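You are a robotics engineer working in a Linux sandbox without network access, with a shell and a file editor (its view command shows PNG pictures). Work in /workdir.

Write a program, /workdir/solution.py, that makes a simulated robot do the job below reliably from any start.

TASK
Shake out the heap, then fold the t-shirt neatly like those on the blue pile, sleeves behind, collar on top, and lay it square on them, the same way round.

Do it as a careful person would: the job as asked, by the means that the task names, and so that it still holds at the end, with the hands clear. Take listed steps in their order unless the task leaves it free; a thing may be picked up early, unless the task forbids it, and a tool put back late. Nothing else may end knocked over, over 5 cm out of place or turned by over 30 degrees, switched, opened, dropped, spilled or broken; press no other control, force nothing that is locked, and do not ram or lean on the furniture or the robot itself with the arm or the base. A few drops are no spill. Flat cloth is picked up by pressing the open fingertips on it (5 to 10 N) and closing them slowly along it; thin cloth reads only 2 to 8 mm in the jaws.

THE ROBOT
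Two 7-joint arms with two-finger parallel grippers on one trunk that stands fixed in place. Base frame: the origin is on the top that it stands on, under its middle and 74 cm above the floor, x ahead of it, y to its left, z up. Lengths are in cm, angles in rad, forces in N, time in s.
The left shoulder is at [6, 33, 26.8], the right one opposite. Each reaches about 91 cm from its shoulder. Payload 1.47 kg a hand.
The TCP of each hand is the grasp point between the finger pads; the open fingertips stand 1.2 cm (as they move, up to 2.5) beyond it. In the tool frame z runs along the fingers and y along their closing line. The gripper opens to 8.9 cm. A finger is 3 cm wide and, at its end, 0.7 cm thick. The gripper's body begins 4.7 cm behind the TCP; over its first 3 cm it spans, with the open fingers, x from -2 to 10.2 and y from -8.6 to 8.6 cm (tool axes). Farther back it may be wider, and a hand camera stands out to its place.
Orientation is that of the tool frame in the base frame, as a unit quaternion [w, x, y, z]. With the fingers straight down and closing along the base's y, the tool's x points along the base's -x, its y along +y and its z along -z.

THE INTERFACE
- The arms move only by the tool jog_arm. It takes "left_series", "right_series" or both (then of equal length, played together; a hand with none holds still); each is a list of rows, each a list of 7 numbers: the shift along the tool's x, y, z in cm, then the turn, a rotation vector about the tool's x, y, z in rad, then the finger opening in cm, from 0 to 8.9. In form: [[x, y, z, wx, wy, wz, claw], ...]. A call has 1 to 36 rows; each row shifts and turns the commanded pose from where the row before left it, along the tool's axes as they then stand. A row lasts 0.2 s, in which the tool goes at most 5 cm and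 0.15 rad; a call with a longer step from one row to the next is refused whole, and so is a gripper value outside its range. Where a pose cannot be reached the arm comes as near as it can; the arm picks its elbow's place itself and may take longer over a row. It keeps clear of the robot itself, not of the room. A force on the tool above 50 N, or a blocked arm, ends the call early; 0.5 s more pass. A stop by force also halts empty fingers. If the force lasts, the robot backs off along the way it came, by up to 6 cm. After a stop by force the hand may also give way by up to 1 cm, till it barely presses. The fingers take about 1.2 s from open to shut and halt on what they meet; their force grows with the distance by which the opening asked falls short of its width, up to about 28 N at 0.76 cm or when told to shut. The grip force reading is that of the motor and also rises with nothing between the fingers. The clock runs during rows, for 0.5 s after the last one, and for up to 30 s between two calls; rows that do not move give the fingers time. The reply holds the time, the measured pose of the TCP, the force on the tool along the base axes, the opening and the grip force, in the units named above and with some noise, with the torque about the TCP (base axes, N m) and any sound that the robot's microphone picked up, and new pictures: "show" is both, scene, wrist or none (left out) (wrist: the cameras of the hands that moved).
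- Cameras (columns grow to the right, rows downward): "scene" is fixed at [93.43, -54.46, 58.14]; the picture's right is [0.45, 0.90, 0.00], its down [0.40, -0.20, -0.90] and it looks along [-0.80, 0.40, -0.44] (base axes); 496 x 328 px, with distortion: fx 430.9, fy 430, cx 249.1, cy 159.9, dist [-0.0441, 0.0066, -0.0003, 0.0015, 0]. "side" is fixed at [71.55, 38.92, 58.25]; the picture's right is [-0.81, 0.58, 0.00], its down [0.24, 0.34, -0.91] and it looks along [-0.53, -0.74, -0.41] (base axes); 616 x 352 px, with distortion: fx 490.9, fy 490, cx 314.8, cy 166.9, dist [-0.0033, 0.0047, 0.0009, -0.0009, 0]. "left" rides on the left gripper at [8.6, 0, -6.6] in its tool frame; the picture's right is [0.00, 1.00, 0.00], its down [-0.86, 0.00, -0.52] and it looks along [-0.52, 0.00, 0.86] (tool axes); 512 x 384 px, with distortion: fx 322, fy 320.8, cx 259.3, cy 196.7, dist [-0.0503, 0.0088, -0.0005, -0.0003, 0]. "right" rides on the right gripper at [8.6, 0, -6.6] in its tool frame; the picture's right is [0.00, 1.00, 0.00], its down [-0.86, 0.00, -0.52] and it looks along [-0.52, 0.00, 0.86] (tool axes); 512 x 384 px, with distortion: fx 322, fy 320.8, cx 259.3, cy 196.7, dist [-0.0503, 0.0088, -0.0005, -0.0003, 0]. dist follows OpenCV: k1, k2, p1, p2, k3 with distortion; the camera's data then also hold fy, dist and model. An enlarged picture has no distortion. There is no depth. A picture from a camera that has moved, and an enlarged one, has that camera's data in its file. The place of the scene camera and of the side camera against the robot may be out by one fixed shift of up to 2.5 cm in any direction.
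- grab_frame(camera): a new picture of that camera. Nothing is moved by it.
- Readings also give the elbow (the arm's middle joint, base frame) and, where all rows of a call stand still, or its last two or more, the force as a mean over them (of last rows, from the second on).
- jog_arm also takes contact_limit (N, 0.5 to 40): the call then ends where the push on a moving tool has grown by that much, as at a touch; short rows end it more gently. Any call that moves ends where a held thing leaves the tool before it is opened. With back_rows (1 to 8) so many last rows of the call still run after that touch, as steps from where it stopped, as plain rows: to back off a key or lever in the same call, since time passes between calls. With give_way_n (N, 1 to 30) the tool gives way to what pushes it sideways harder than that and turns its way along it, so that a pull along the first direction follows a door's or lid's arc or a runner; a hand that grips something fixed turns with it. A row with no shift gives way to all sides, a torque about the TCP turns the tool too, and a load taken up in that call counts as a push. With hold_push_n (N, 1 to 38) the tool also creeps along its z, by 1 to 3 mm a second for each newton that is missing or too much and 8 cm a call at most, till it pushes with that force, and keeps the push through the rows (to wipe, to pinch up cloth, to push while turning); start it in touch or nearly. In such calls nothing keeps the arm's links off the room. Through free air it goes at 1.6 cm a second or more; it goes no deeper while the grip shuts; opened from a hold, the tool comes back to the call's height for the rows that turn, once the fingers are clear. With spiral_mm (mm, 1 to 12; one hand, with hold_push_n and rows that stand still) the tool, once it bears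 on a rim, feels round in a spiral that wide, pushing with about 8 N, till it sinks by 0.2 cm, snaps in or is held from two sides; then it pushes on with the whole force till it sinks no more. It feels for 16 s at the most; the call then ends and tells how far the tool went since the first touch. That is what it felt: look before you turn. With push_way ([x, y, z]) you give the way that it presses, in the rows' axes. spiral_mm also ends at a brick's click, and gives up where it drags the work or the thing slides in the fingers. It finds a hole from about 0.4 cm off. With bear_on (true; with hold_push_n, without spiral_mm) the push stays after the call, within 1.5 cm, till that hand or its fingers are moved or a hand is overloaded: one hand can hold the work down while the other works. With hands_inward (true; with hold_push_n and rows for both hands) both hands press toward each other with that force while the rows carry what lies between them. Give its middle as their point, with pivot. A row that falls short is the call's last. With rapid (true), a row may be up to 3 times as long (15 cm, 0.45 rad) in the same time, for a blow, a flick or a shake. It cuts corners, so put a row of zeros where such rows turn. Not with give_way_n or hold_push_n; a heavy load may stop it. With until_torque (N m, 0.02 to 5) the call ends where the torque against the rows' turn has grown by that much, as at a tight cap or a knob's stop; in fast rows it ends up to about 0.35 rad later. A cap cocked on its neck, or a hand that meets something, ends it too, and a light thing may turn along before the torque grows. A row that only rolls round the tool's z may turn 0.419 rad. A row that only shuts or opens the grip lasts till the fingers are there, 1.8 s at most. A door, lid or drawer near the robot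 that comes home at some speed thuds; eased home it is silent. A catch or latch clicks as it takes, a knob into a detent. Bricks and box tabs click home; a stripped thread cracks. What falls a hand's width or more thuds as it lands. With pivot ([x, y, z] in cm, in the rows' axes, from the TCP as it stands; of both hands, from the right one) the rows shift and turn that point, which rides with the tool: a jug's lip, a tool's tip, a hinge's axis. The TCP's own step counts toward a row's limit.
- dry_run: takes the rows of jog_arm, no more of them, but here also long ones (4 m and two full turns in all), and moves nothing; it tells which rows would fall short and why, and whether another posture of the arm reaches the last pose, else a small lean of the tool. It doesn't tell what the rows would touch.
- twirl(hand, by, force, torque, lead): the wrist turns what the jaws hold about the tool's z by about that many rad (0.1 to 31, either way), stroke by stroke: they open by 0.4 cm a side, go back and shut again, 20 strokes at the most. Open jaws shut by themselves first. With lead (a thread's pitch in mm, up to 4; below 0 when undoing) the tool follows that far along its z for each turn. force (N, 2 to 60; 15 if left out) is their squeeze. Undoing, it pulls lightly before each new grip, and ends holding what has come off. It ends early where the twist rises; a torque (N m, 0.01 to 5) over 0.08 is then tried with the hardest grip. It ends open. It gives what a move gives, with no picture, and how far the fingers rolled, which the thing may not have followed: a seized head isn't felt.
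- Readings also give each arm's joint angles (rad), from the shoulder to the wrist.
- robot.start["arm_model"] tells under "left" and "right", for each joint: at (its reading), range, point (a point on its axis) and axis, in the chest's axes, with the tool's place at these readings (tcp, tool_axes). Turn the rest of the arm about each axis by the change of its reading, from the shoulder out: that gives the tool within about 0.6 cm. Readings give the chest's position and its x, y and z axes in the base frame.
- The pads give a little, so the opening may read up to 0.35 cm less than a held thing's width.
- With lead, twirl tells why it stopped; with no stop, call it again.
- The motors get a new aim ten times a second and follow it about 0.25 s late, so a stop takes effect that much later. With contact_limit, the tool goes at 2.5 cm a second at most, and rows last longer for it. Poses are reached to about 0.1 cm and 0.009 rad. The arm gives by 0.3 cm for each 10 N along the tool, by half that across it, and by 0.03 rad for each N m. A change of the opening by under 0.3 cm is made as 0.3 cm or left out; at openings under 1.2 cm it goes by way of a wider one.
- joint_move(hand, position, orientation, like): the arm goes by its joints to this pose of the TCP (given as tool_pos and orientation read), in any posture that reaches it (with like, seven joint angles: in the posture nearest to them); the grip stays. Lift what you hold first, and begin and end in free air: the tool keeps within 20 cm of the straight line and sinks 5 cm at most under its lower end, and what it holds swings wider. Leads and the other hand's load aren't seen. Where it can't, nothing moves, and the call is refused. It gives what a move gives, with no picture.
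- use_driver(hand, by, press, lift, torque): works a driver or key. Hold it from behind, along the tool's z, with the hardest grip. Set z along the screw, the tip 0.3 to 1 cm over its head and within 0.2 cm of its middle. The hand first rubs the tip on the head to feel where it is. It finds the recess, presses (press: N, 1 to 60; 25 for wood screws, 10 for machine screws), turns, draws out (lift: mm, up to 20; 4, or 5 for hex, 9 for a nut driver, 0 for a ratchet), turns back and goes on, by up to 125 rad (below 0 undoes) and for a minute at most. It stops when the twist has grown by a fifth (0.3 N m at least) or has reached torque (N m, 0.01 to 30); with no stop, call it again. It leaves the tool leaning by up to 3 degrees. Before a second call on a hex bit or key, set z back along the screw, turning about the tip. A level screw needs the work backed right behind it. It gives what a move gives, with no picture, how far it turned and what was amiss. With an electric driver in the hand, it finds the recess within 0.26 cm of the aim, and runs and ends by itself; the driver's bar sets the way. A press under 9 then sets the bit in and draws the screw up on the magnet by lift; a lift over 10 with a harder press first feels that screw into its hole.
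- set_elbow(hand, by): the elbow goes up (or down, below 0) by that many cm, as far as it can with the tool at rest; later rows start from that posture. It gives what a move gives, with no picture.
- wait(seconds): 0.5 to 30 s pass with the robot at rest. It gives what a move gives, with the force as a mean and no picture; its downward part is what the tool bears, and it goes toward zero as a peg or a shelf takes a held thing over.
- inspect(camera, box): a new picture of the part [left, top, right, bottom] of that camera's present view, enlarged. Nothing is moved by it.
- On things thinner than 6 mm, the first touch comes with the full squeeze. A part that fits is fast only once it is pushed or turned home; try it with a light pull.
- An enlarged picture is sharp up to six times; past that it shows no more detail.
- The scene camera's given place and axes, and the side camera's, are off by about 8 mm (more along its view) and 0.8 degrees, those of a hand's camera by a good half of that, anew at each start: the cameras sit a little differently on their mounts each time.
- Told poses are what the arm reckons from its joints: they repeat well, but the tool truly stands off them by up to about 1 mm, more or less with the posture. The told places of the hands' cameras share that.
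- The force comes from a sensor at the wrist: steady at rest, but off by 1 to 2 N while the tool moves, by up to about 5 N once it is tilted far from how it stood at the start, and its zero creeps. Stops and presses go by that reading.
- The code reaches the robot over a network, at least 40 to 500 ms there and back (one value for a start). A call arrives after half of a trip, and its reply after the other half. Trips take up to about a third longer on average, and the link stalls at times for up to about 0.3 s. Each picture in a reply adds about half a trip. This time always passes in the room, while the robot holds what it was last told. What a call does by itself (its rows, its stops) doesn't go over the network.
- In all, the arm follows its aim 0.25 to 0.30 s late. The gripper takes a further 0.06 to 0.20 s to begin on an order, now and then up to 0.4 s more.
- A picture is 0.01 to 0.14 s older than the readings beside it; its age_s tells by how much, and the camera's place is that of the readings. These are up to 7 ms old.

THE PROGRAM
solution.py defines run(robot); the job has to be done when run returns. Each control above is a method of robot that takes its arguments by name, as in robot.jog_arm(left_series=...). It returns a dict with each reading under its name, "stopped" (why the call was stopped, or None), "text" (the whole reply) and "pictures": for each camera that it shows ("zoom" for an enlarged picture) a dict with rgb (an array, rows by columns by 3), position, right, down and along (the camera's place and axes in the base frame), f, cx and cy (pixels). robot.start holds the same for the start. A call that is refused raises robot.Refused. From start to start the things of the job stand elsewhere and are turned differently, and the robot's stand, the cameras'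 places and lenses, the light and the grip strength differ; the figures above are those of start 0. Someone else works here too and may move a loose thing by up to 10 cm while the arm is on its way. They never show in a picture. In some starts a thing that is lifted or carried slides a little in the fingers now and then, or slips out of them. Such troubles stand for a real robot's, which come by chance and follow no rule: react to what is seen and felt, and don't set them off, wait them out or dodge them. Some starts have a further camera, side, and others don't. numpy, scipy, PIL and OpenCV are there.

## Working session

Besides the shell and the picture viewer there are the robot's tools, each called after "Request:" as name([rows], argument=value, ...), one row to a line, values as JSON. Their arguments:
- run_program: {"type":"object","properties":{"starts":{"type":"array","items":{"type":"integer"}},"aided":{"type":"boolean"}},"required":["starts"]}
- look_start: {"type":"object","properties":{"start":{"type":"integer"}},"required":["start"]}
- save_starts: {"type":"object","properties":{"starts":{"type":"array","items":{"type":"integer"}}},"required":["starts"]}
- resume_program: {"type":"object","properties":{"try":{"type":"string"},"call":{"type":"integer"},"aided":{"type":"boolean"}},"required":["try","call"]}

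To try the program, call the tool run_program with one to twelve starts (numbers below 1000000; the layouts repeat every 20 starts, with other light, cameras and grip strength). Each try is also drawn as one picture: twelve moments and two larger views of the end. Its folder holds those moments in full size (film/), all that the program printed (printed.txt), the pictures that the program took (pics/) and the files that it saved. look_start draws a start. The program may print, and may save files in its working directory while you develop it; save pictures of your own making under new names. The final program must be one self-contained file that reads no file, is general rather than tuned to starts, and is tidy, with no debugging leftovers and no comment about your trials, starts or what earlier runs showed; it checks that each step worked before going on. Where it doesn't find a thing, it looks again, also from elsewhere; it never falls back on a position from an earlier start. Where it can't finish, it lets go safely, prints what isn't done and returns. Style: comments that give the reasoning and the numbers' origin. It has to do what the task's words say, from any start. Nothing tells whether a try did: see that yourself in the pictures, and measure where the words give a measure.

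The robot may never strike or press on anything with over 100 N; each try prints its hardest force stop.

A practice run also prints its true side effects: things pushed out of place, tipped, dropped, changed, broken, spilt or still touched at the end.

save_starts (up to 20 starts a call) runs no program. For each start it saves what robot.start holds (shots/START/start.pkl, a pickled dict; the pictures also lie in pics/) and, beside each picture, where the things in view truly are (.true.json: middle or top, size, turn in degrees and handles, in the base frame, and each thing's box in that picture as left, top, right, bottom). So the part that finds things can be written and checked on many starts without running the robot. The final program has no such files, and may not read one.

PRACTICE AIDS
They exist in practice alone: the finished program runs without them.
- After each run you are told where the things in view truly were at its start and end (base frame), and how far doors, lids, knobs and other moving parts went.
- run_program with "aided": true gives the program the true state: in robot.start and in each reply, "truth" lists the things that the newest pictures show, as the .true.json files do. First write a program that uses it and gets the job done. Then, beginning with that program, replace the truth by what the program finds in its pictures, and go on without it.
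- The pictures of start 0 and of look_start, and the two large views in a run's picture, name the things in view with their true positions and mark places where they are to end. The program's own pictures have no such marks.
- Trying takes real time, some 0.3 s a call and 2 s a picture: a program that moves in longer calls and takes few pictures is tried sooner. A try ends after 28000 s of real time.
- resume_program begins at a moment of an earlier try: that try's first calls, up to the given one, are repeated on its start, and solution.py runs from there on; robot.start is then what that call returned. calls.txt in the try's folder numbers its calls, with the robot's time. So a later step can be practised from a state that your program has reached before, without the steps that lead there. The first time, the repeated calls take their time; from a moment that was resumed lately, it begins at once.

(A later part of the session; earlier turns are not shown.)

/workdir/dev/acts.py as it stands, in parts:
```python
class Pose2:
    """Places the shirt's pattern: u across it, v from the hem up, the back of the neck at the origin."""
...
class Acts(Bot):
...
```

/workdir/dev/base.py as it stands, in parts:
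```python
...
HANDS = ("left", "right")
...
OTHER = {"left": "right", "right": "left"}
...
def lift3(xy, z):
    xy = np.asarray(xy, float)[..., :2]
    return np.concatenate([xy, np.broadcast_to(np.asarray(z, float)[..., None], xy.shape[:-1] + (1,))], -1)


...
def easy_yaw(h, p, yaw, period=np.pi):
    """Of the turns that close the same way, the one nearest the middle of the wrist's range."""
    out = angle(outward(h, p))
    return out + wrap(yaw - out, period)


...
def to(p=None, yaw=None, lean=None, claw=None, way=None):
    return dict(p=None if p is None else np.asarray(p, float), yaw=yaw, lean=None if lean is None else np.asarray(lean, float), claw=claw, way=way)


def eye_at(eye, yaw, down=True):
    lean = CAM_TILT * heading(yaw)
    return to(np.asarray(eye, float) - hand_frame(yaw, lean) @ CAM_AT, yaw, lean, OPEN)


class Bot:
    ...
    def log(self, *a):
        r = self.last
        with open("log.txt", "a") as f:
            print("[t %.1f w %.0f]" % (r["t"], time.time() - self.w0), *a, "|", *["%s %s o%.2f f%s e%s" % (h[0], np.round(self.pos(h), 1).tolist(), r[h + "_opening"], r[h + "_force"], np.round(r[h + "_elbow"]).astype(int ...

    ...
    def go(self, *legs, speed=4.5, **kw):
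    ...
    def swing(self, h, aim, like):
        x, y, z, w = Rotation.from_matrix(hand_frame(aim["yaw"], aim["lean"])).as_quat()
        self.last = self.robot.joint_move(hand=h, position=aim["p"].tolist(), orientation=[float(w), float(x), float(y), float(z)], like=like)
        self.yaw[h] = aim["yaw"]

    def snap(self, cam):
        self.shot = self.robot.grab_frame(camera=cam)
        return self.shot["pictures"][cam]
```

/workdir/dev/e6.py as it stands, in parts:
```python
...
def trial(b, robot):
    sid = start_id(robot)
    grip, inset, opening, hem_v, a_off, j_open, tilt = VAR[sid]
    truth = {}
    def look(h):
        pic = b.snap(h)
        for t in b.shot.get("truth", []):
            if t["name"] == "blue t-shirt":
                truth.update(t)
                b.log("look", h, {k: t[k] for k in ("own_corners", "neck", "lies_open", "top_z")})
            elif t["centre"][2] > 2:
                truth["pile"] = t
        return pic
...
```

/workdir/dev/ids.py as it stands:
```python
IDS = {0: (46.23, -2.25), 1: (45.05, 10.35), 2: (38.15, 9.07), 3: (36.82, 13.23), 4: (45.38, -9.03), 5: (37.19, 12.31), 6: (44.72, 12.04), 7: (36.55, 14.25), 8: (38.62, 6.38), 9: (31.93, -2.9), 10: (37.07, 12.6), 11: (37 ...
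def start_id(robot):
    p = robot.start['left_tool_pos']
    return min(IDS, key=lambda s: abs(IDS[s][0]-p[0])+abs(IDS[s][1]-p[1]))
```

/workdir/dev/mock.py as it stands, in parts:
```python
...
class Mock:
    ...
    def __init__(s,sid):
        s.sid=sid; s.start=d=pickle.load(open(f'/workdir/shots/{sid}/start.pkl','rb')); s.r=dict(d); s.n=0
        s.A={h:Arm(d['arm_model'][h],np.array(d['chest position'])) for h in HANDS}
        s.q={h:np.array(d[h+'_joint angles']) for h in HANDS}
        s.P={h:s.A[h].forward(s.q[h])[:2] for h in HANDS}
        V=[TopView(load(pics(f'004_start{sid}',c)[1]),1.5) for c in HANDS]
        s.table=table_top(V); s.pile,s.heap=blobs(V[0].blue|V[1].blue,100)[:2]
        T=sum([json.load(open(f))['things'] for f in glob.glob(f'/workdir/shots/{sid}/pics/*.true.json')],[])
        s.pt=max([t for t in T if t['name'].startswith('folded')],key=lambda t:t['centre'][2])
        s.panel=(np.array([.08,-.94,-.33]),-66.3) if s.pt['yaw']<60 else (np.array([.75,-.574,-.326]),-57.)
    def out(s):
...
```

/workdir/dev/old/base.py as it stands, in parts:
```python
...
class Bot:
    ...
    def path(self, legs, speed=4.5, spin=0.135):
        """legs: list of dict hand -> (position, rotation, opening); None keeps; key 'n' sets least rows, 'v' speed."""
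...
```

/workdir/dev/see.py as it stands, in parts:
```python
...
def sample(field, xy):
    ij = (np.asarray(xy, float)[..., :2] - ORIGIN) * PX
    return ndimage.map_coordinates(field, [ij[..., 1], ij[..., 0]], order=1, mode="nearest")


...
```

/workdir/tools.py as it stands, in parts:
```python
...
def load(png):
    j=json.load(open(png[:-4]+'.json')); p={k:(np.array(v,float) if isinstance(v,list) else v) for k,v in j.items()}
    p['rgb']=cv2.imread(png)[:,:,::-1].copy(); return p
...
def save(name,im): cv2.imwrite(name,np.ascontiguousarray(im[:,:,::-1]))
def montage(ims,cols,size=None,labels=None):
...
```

```bash
cd /workdir/dev; python3 - <<'EOF'
s=open('see.py').read()
s=s.replace("""    return ndimage.map_coordinates(field, [ij[..., 1], ij[..., 0]], order=1, mode="nearest")""","""    return ndimage.map_coordinates(field, ij.reshape(-1, 2).T[::-1], order=1, mode="nearest").reshape(ij.shape[:-1])""")
open('see.py','w').write(s)
EOF
cat base.py see.py acts.py ids.py e6.py > ../solution.py; time python3 mock.py /workdir/solution.py 1 9 8 14 2>&1 | tail -80; grep -n "b.go\|b.pinch\|b.release" ../solution.py | tail -28 | cut -c1-110
```

```text
1
  swing right 0.0 [ 0.2 -0.7 -0.   1.9 -0.1  1.4  0.2] [27. 44. 31.]
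  swing left 0.0 [ 0.5  0.3  0.7  0.9 -0.8  2.3  1.9] [38. 31. 27.]
  call 12 line [487] ik {'l': 0.0, 'r': 0.0} panel 7 gap 53 pole 27 dq 0.25 [36 21  7] [ 49 -44  48]
  call 15 line [490] ik {'l': 0.0, 'r': 0.0} panel 16 gap 28 pole 12 dq 0.18 [ 27 -14  36] [ 36 -53  42]
  call 23 line [532] ik {'l': 0.0, 'r': 0.0} panel 12 gap 38 pole 30 dq 0.20 [26 17 13] [ 26 -21  14]
  call 24 line [533] ik {'l': 0.0, 'r': 0.0} panel 12 gap 39 pole 19 dq 0.15 [36 -2 42] [ 36 -53  42]
  call 27 line [556] ik {'l': 10.0, 'r': 0.0} panel 47 gap 3 pole 24 dq 0.30 [57 -2 41] [31 -2 41]
  call 28 line [556] ik {'l': 9.9, 'r': 0.0} panel 53 gap 8 pole 18 dq 0.41 [57 -2 51] [31 -2 51]
  call 30 line [559] ik {'l': 0.0, 'r': 0.0} panel 48 gap 16 pole 25 dq 0.12 [60 19 57] [34 20 57]
  call 31 line [560] ik {'l': 0.0, 'r': 0.0} panel 34 gap 2 pole 20 dq 0.12 [60 42 33] [34 42 33]
  call 32 line [561] ik {'l': 0.0, 'r': 0.0} panel 35 gap 12 pole 20 dq 0.15 [59 13  7] [34 13  7]
  call 33 line [563] ik {'l': 0.0, 'r': 0.0} panel 40 gap 16 pole 23 dq 0.48 [59 10 23] [34 11 23]
  call 34 line [564] ik {'l': 0.0, 'r': 0.0} panel 25 gap 19 pole 24 dq 0.13 [43 23 36] [ 30 -30  35]
9
  swing right 0.0 [ 0.2 -0.7 -0.   1.9 -0.1  1.4  0.2] [19. 28. 24.]
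  swing left 0.0 [ 0.5  0.3  0.7  0.9 -0.8  2.3  1.9] [27. 31. 27.]
  call 5 line [462] ik {'l': 0.0, 'r': 0} panel 14 gap 54 pole 25 dq 0.21 [ 38 -10  90] [ 36 -53  42]
  call 6 line [464] ik {'l': 0.0, 'r': 0.0} panel 15 gap 40 pole 21 dq 0.15 [36 15 52] [ 29 -16  28]
  call 7 line [471] ik {'l': 0, 'r': 0.0} panel 16 gap 40 pole 24 dq 0.13 [36 15 52] [ 33 -19   3]
  call 8 line [471] ik {'l': 0, 'r': 0.0} panel 16 gap 47 pole 32 dq 0.01 [36 15 52] [ 33 -19   3]
  call 9 line [472] ik {'l': 0.0, 'r': 0.0} panel 16 gap 37 pole 30 dq 0.23 [34 12 56] [ 34 -56  56]
  call 10 line [473] ik {'l': 0.0, 'r': 0.0} panel 16 gap 57 pole 30 dq 0.03 [34 17 56] [ 34 -61  56]
  call 11 line [474] ik {'l': 0.0, 'r': 0.0} panel 16 gap 59 pole 32 dq 0.07 [34 17 56] [ 34 -61  56]
  call 12 line [487] ik {'l': 0.0, 'r': 0.0} panel 11 gap 39 pole 18 dq 0.23 [34  7  7] [ 47 -58  48]
  call 14 line [489] ik {'l': 0.0, 'r': 0.0} panel 17 gap 44 pole 28 dq 0.11 [34  7 17] [ 49 -36  20]
  call 15 line [490] ik {'l': 0.0, 'r': 0.0} panel 17 gap 18 pole 12 dq 0.20 [ 25 -28  36] [ 36 -53  42]
  call 16 line [513] ik {'l': 0.0, 'r': 0.0} panel 26 gap 18 pole 12 dq 0.18 [ 26 -11   3] [ 26 -45   3]
  call 18 line [520] ik {'l': 0.0, 'r': 0.0} panel 16 gap 30 pole 19 dq 0.21 [37  5 70] [ 37 -29  70]
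  call 19 line [521] ik {'l': 0.0, 'r': 0.0} panel 17 gap 34 pole 19 dq 0.07 [37  5 70] [ 37 -29  70]
  call 20 line [528] ik {'l': 0.0, 'r': 0.0} panel 11 gap 32 pole 6 dq 0.15 [63  0 31] [ 46 -30  31]
  call 23 line [532] ik {'l': 0.0, 'r': 0.0} panel 13 gap 34 pole 17 dq 0.17 [34 17 14] [ 17 -13  13]
  call 24 line [533] ik {'l': 0.0, 'r': 0.0} panel 12 gap 35 pole 19 dq 0.15 [34 -3 42] [ 36 -53  42]
  call 25 line [552] ik {'l': 0.0, 'r': 0.0} panel 15 gap 22 pole 19 dq 0.15 [ 24 -13   3] [ 45 -26   3]
  call 27 line [556] ik {'l': 0.0, 'r': 0.0} panel 16 gap 13 pole 11 dq 0.14 [30 -1 50] [ 53 -14  50]
  call 28 line [556] ik {'l': 0.0, 'r': 0.0} panel 34 gap 13 pole 10 dq 0.05 [30 -1 57] [ 53 -14  57]
  call 29 line [559] ik {'l': 0.0, 'r': 0.0} panel 33 gap 14 pole 12 dq 0.12 [44 -2 57] [ 63 -19  57]
  call 30 line [560] ik {'l': 0.0, 'r': 0.0} panel 24 gap 18 pole 17 dq 0.10 [60 15 33] [78 -3 33]
8
  swing right 0.0 [ 0.2 -0.7 -0.   1.9 -0.1  1.4  0.2] [24. 38. 30.]
  swing left 0.0 [ 0.5  0.3  0.7  0.9 -0.8  2.3  1.9] [38. 31. 27.]
  call 12 line [487] ik {'l': 0.0, 'r': 0.0} panel 7 gap 53 pole 27 dq 0.25 [36 21  7] [ 49 -45  49]
  call 15 line [490] ik {'l': 0.0, 'r': 0.0} panel 16 gap 28 pole 12 dq 0.18 [ 27 -14  36] [ 36 -53  42]
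  call 16 line [513] ik {'l': 0.0, 'r': 0.7} panel 21 gap 29 pole 13 dq 0.19 [28  5  3] [ 28 -33   3]
  call 17 line [513] ik {'l': 0.0, 'r': 0.7} panel 31 gap 38 pole 26 dq 0.00 [28  5  3] [ 28 -33   3]
  call 20 line [528] ik {'l': 0.0, 'r': 0.0} panel 17 gap 38 pole 21 dq 0.12 [59 17 31] [ 56 -21  31]
  call 22 line [531] ik {'l': 0.0, 'r': 1.6} panel 18 gap 38 pole 27 dq 0.08 [25 20  4] [ 22 -18   4]
  call 23 line [532] ik {'l': 0.0, 'r': 1.6} panel 10 gap 38 pole 27 dq 0.22 [25 20 14] [ 22 -18  14]
  call 24 line [533] ik {'l': 0.0, 'r': 0.0} panel 10 gap 40 pole 17 dq 0.14 [34  0 42] [ 36 -53  42]
  call 27 line [556] ik {'l': 7.2, 'r': 0.0} panel 44 gap 2 pole 21 dq 0.30 [55 -2 41] [29  0 41]
  call 28 line [556] ik {'l': 6.3, 'r': 0.0} panel 52 gap 12 pole 15 dq 0.43 [55 -2 51] [29  0 51]
  call 30 line [559] ik {'l': 0.0, 'r': 0.0} panel 43 gap 11 pole 20 dq 0.14 [51 20 57] [25 20 57]
  call 31 line [560] ik {'l': 0.0, 'r': 0.0} panel 27 gap 2 pole 16 dq 0.11 [51 43 33] [25 43 33]
  call 32 line [561] ik {'l': 0.0, 'r': 0.0} panel 28 gap 12 pole 17 dq 0.41 [51 14  7] [25 14  7]
  call 33 line [563] ik {'l': 0.0, 'r': 0.0} panel 33 gap 18 pole 18 dq 0.59 [51 10 23] [25 10 23]
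14
  swing right 0.0 [ 0.2 -0.7 -0.   1.9 -0.1  1.4  0.2] [25. 32. 30.]
  swing left 0.0 [ 0.5  0.3  0.7  0.9 -0.8  2.3  1.9] [27. 31. 27.]
  call 5 line [462] ik {'l': 0.0, 'r': 0} panel 15 gap 53 pole 24 dq 0.21 [ 38 -10  90] [ 36 -53  42]
  call 6 line [464] ik {'l': 0.0, 'r': 0.0} panel 15 gap 40 pole 21 dq 0.15 [36 15 52] [ 29 -16  28]
  call 7 line [471] ik {'l': 0, 'r': 0.0} panel 16 gap 40 pole 24 dq 0.14 [36 15 52] [ 33 -19   3]
  call 8 line [471] ik {'l': 0, 'r': 0.0} panel 16 gap 47 pole 32 dq 0.01 [36 15 52] [ 33 -19   3]
  call 9 line [472] ik {'l': 0.0, 'r': 0.0} panel 16 gap 37 pole 30 dq 0.23 [34 12 56] [ 34 -56  56]
  call 10 line [473] ik {'l': 0.0, 'r': 0.0} panel 16 gap 57 pole 30 dq 0.03 [34 17 56] [ 34 -61  56]
  call 11 line [474] ik {'l': 0.0, 'r': 0.0} panel 16 gap 59 pole 32 dq 0.07 [34 17 56] [ 34 -61  56]
  call 12 line [487] ik {'l': 0.0, 'r': 0.0} panel 9 gap 41 pole 19 dq 0.23 [34  9  7] [ 47 -56  48]
  call 14 line [489] ik {'l': 0.0, 'r': 0.0} panel 16 gap 45 pole 29 dq 0.11 [34  9 17] [ 49 -34  20]
  call 15 line [490] ik {'l': 0.0, 'r': 0.0} panel 16 gap 19 pole 12 dq 0.20 [ 25 -26  36] [ 36 -53  42]
  call 18 line [520] ik {'l': 0.0, 'r': 0.0} panel 14 gap 38 pole 23 dq 0.19 [40 10 70] [ 40 -34  70]
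  call 19 line [521] ik {'l': 0.0, 'r': 0.0} panel 16 gap 44 pole 24 dq 0.07 [40 10 70] [ 40 -34  70]
  call 20 line [528] ik {'l': 0.0, 'r': 0.0} panel 15 gap 43 pole 22 dq 0.19 [78  0 29] [ 56 -39  29]
  call 27 line [556] ik {'l': 0.0, 'r': 0.0} panel 25 gap 10 pole 14 dq 0.16 [42 -5 41] [ 64 -18  41]
  call 28 line [556] ik {'l': 0.0, 'r': 0.0} panel 41 gap 12 pole 14 dq 0.02 [42 -5 51] [ 64 -18  51]
  call 29 line [556] ik {'l': 0.0, 'r': 0.0} panel 39 gap 15 pole 16 dq 0.01 [42 -5 57] [ 64 -18  57]
  call 30 line [559] ik {'l': 0.0, 'r': 0.0} panel 33 gap 16 pole 17 dq 0.09 [48  1 57] [ 67 -15  57]
  call 31 line [560] ik {'l': 0.0, 'r': 0.0} panel 24 gap 18 pole 19 dq 0.11 [62 18 33] [82  2 33]
453:    b.go({"left": eye_at(lift3(tip, 32), angle(outward("left", tip)) + 0.5), "right": aside})
458:    b.pinch({"left": (g, easy_yaw("left", g, angle(d), 2 * np.pi) if distance("left", g) < 70 else angle(o
461:    b.go({"left": to(lift3((g + c) / 2, 25))}, {"left": to(lift3((c + P) / 2, 55), -0.9)}, {"left": to([38
464:    b.go({"left": to(lift3(P, 82))}, {"left": to(lift3(P + 32 * way, 52)), "v": 3.5}, {"right": eye_at(lif
471:    b.pinch({"right": (tip - 1.5 * d, easy_yaw("right", tip, angle(d)))})
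472:    b.go({"right": to(lift3(tip, 30))}, {"left": to([34, 12, 56]), "right": to([34, -56, 56])}); b.log("di
487:    b.go(line(10, 30), {"n": 4}, {**line(15, 21), "v": 2.5}, {**line(-1, zl), "v": 3}); b.log("top laid")
488:    b.go({"right": to(lift3(s(-8, 38), 22)), "v": 3.5}, {"right": to(lift3(s(-8, 40), 10)), "v": 3.5})
489:    b.release(HANDS)
490:    b.go({"left": eye_at(lift3(s(0, 60), 46), 0.0), "right": aside})
513:    b.pinch(spots, opening)
520:    b.go(held(top, 6, 25), held(mid, 0, 70, 0.5)); b.log("shoulders")
528:    b.go(held(f, h0, D + 3, 0.5), {"n": 5}, {**held(f, h0, D - 1, 0.5), "v": 2}, {**held(f, h0 + fold, D -
530:    b.go({**held(f, 12, 15, 0.5), "v": 3}); look("right")
531:    b.go({**held(f, 0, 3.5, 0.5), "v": 2.5}); b.log("crossed"); look("right")
532:    b.release(HANDS)
533:    b.go({"left": eye_at(lift3(f(0, 48), 52), easy_yaw("left", f(0, 48), f.collar + np.pi, 2 * np.pi)), "r
552:    b.pinch(spots, j_open, 0.8)
556:    b.go({**ridge(q, -12, 12), "v": 2.5}, {**ridge(q, 0, 35), "v": 3.5}, ridge(q, 0, 57, 0.5)); b.log("J l
559:    b.go(ridge(p, -7.5, top_z + H + 3, 0.6), {"n": 6}); b.log("J over"); look("scene")
560:    b.go({**ridge(p, -7.5, top_z + H - 1, 0.6), "v": 2}, {**ridge(p, 15, top_z + 29, 0.75), "v": 3}); b.lo
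561:    b.go({**ridge(p, -9, top_z + 7, tilt), "v": 3}, {**ridge(p, -14.0, top_z + 3.0, tilt), "v": 2}); b.log
563:    b.go({h: to(claw=2.5) for h in HANDS}, {**{h: to(back[h], lean=tilt * p.across) for h in HANDS}, "v": 
564:    b.go({"right": to([30, -30, 35], 0.0, claw=OPEN), "left": to(b.pos("left") + 15 * UP)}, {"left": eye_a
real	0m35.385s
user	0m31.761s
sys	0m1.731s
```

```bash
cd /workdir/dev; cat > e7.py <<'EOF'
def run(robot):
    b = Acts(robot)
    sid = start_id(robot)
    like = [0.3, -0.2, 0, 1.6, 0, 1.3, 0]
    b.swing("right", eye_at([44, -30, 66], 0.0), like)
    b.swing("left", eye_at([44, 12, 62], 1.2), like)
    b.snap("right"); b.snap("left")
    t = max([t for t in b.shot["truth"] if t["name"].startswith("folded")], key=lambda t: t["centre"][2])
    p = Pose2(t["centre"][:2], np.radians(t["yaw"] + 90))
    p = Pose2(p.origin + p.up * 16, p.collar)
    near = "right" if p.collar > np.radians(160) else "left"
    at_v = {near: 56, OTHER[near]: 31}
    def q(tag):
        b.log(tag, *[np.round(b.last[h + "_joint angles"], 1).tolist() for h in HANDS], [l for l in b.last["text"].split("\n") if "leant" in l])
    def ridge(u, z, ln, lf):
        return {h: to(lift3(p(u, at_v[h]), z), easy_yaw(h, p(u, at_v[h]), p.collar), (ln if h == near else lf) * p.across, 0.0, way=p.across) for h in HANDS}
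    for ln, lf in ((1.45, 0.0), (1.1, 0.0), (1.75, 0.3)) if near == "right" else ((0.0, 0.9), (0.5, 1.2)):
        try:
            b.go({"left": to([45, 15, 40], 0.0, claw=0), "right": to([35, -25, 40], 0.0, claw=0)})
            b.go(ridge(-30, 50, min(ln, 1.0), lf)); q("pre %s %s" % (ln, lf))
            for u, z, k in ((-7.5, 56, 1), (3, 45, 1), (11, 37, 1), (15, 33, 1), (3, 21, 0.8), (-14, 9, 0.45)):
                b.go(ridge(u, z, ln * k, lf)); q("u %s" % u)
                if u == 15: b.snap("scene")
        except Trouble as e:
            q("TROUBLE " + str(e)[:80])
    b.go({"right": to([35, -45, 40], 0.0)})
    for xyz in ((35, 15, 30), (30, 15, 20), (26, 17, 20), (23, 19, 20), (23, 19, 40), (26, 15, 66)):
        try:
            b.go({"left": to(xyz, -1.5, way=np.array([1.0, 0]))}); q("near")
        except Trouble as e:
            q("TROUBLE " + str(e)[:80]); break
EOF
cat base.py see.py acts.py ids.py e7.py > ../solution.py
```

```text
(no output)
```

Request:
run_program(starts=[8,12,9], aided=true)

```text
start 8: the program crashed; ended at 10 s after 4 calls; force stops 0; side effects: none; picture: runs/008_start8/film.png
truly, at the start (base frame, cm): blue t-shirt middle [36.8, -12.6, 4.4], its own corners (two of the hem, then the upper outer ends) [[46.3, -13.2, 0.4], [35.5, -14.3, 0.2], [46.8, -1.1, 1.2], [42.7, -19.6, 0.1]], the middle of its top edge [26.4, -7.6, 0.4], 12% lying open; folded blue t-shirt middle [34.7, 27.9, 2.9], turned 90.0 degrees; folded blue t-shirt middle [33.0, 27.5, 0.9], turned 88.0 degrees
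truly, at the end (base frame, cm): blue t-shirt middle [36.8, -12.6, 4.4], its own corners (two of the hem, then the upper outer ends) [[46.3, -13.2, 0.4], [35.5, -14.3, 0.2], [46.8, -1.1, 1.2], [42.7, -19.6, 0.1]], the middle of its top edge [26.4, -7.6, 0.4], 12% lying open
Traceback (most recent call last):
  File "solution.py", line 422, in run
    t = max([t for t in b.shot["truth"] if t["name"].startswith("folded")], key=lambda t: t["centre"][2])
ValueError: max() iterable argument is empty

start 12: the program crashed; ended at 10 s after 4 calls; force stops 0; side effects: none; picture: runs/008_start12/film.png
truly, at the start (base frame, cm): blue t-shirt middle [46.7, -12.5, 4.4], its own corners (two of the hem, then the upper outer ends) [[56.1, -12.7, 0.5], [45.4, -14.3, 0.2], [56.0, -0.6, 1.2], [52.9, -19.2, 0.1]], the middle of its top edge [36.0, -8.2, 0.4], 12% lying open; folded blue t-shirt middle [45.0, 27.0, 2.9], turned 87.0 degrees; folded blue t-shirt middle [43.4, 27.1, 0.9], turned 84.0 degrees
truly, at the end (base frame, cm): blue t-shirt middle [46.7, -12.5, 4.4], its own corners (two of the hem, then the upper outer ends) [[56.1, -12.7, 0.5], [45.4, -14.3, 0.2], [56.0, -0.6, 1.2], [52.9, -19.2, 0.1]], the middle of its top edge [36.0, -8.2, 0.4], 12% lying open
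Traceback (most recent call last):
  File "solution.py", line 422, in run
    t = max([t for t in b.shot["truth"] if t["name"].startswith("folded")], key=lambda t: t["centre"][2])
ValueError: max() iterable argument is empty

start 9: the program crashed; ended at 9 s after 4 calls; force stops 0; side effects: none; picture: runs/008_start9/film.png
truly, at the start (base frame, cm): blue t-shirt middle [34.1, -31.6, 4.4], its own corners (two of the hem, then the upper outer ends) [[42.2, -36.5, 0.5], [32.1, -32.5, 0.2], [48.2, -26.1, 1.2], [36.0, -40.5, 0.1]], the middle of its top edge [27.1, -22.3, 0.4], 12% lying open; folded blue t-shirt middle [55.9, -2.3, 2.9], turned 47.0 degrees; folded blue t-shirt middle [54.3, -1.6, 0.9], turned 45.0 degrees
truly, at the end (base frame, cm): blue t-shirt middle [34.1, -31.6, 4.4], its own corners (two of the hem, then the upper outer ends) [[42.2, -36.5, 0.5], [32.1, -32.5, 0.2], [48.2, -26.1, 1.2], [36.0, -40.5, 0.1]], the middle of its top edge [27.1, -22.3, 0.4], 12% lying open
Traceback (most recent call last):
  File "solution.py", line 422, in run
    t = max([t for t in b.shot["truth"] if t["name"].startswith("folded")], key=lambda t: t["centre"][2])
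ValueError: max() iterable argument is empty
```

```bash
cd /workdir; for s in 8 12 9; do echo == $s; sed -E 's/ o[0-9.]+ f\[[^]]*\]//g; s/^\[t [0-9.]+ w [0-9]+\] //; s/, /,/g' runs/008_start$s/log.txt | cut -c1-330; done
```

```text
== 8
== 12
== 9sed: can't read runs/008_start8/log.txt: No such file or directory
sed: can't read runs/008_start12/log.txt: No such file or directory
sed: can't read runs/008_start9/log.txt: No such file or directory
```

```bash
cd /workdir; cat runs/008_start8/calls.txt; python3 - <<'EOF'
import sys; sys.path.insert(0,'/workdir')
from tools import *
fs=[]
for s in (8,12,9): fs+=[sorted(glob.glob(f'/workdir/runs/008_start{s}/pics/*_{c}.png'))[-1] for c in ('left','right')]
for f in fs[:2]: print(load(f)['position'],load(f)['along'])
save('/workdir/v/o.jpg',montage([load(f)['rgb'] for f in fs],2,(384,288),[f[-26:] for f in fs]))
EOF
```

```text
1 3.8 s joint_move
2 9.3 s joint_move
3 9.5 s grab_frame
4 9.8 s grab_frame
[44.04 12.17 62.07] [-6.1e-03 -1.0e-04 -1.0e+00]
[ 44.09 -30.03  66.01] [-4.6e-03 -5.0e-04 -1.0e+00]
```

View /workdir/v/o.jpg

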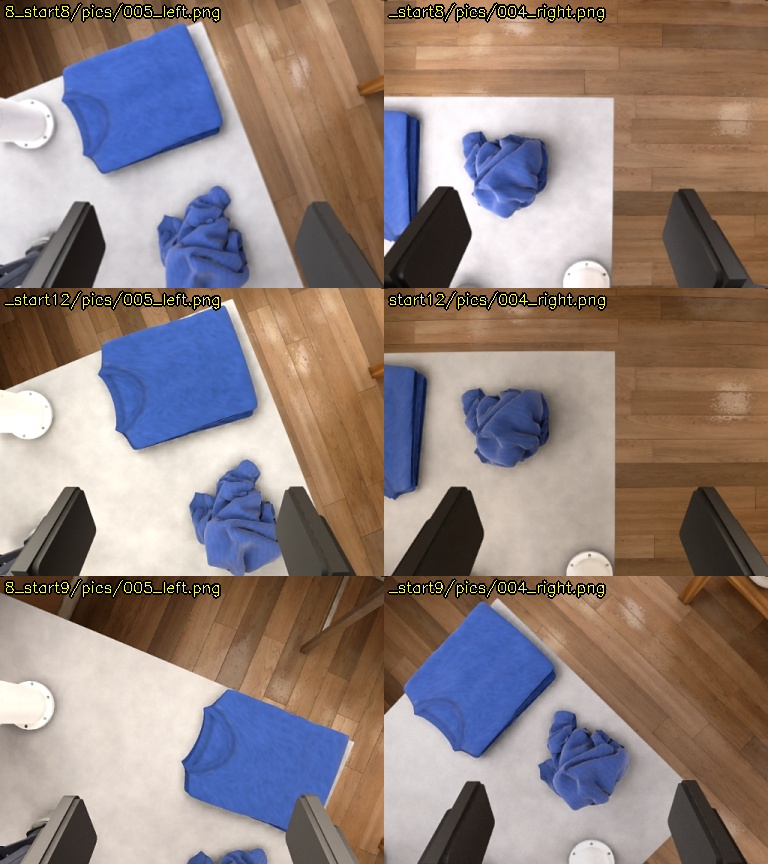

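```bash
cd /workdir/dev; sed -i 's/for t in b.shot\["truth"\] if/for t in robot.start["truth"] if/' e7.py; python3 - <<'EOF'
s=open('e6.py').read()
s=s.replace('    truth = {}\n','    truth = {"pile": max([t for t in robot.start["truth"] if t["name"].startswith("folded")], key=lambda t: t["centre"][2])}\n')
open('e6.py','w').write(s)
s=open('mock.py').read()
s=s.replace("        s.panel=","        s.start['truth']=[s.pt]\n        s.panel=")
open('mock.py','w').write(s)
EOF
cat base.py see.py acts.py ids.py e7.py > ../solution.py
```

```text
(no output)
```

Request:
run_program(starts=[8,12,9], aided=true)

```text
start 8: the program ran to its end; ended at 91 s after 46 calls; force stops 0; side effects: none; picture: runs/009_start8/film.png
truly, at the start (base frame, cm): blue t-shirt middle [36.8, -12.6, 4.4], its own corners (two of the hem, then the upper outer ends) [[46.3, -13.2, 0.4], [35.5, -14.3, 0.2], [46.8, -1.1, 1.2], [42.7, -19.6, 0.1]], the middle of its top edge [26.4, -7.6, 0.4], 12% lying open; folded blue t-shirt middle [34.7, 27.9, 2.9], turned 90.0 degrees; folded blue t-shirt middle [33.0, 27.5, 0.9], turned 88.0 degrees
truly, at the end (base frame, cm): blue t-shirt middle [36.8, -12.6, 4.4], its own corners (two of the hem, then the upper outer ends) [[46.3, -13.2, 0.4], [35.5, -14.3, 0.2], [46.8, -1.1, 1.2], [42.7, -19.6, 0.1]], the middle of its top edge [26.4, -7.6, 0.4], 12% lying open

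start 12: the program ran to its end; ended at 94 s after 44 calls; force stops 0; side effects: none; picture: runs/009_start12/film.png
truly, at the start (base frame, cm): blue t-shirt middle [46.7, -12.5, 4.4], its own corners (two of the hem, then the upper outer ends) [[56.1, -12.7, 0.5], [45.4, -14.3, 0.2], [56.0, -0.6, 1.2], [52.9, -19.2, 0.1]], the middle of its top edge [36.0, -8.2, 0.4], 12% lying open; folded blue t-shirt middle [45.0, 27.0, 2.9], turned 87.0 degrees; folded blue t-shirt middle [43.4, 27.1, 0.9], turned 84.0 degrees
truly, at the end (base frame, cm): blue t-shirt middle [46.7, -12.5, 4.4], its own corners (two of the hem, then the upper outer ends) [[56.1, -12.7, 0.5], [45.4, -14.3, 0.2], [56.0, -0.6, 1.2], [52.9, -19.2, 0.1]], the middle of its top edge [36.0, -8.2, 0.4], 12% lying open

start 9: the program ran to its end; ended at 111 s after 71 calls; force stops 0; side effects: none; picture: runs/009_start9/film.png
truly, at the start (base frame, cm): blue t-shirt middle [34.1, -31.6, 4.4], its own corners (two of the hem, then the upper outer ends) [[42.2, -36.5, 0.5], [32.1, -32.5, 0.2], [48.2, -26.1, 1.2], [36.0, -40.5, 0.1]], the middle of its top edge [27.1, -22.3, 0.4], 12% lying open; folded blue t-shirt middle [55.9, -2.3, 2.9], turned 47.0 degrees; folded blue t-shirt middle [54.3, -1.6, 0.9], turned 45.0 degrees
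truly, at the end (base frame, cm): blue t-shirt middle [34.1, -31.6, 4.4], its own corners (two of the hem, then the upper outer ends) [[42.2, -36.5, 0.5], [32.1, -32.5, 0.2], [48.2, -26.1, 1.2], [36.0, -40.5, 0.1]], the middle of its top edge [27.1, -22.3, 0.4], 12% lying open; folded blue t-shirt middle [55.9, -2.3, 2.9], turned 47.0 degrees
```

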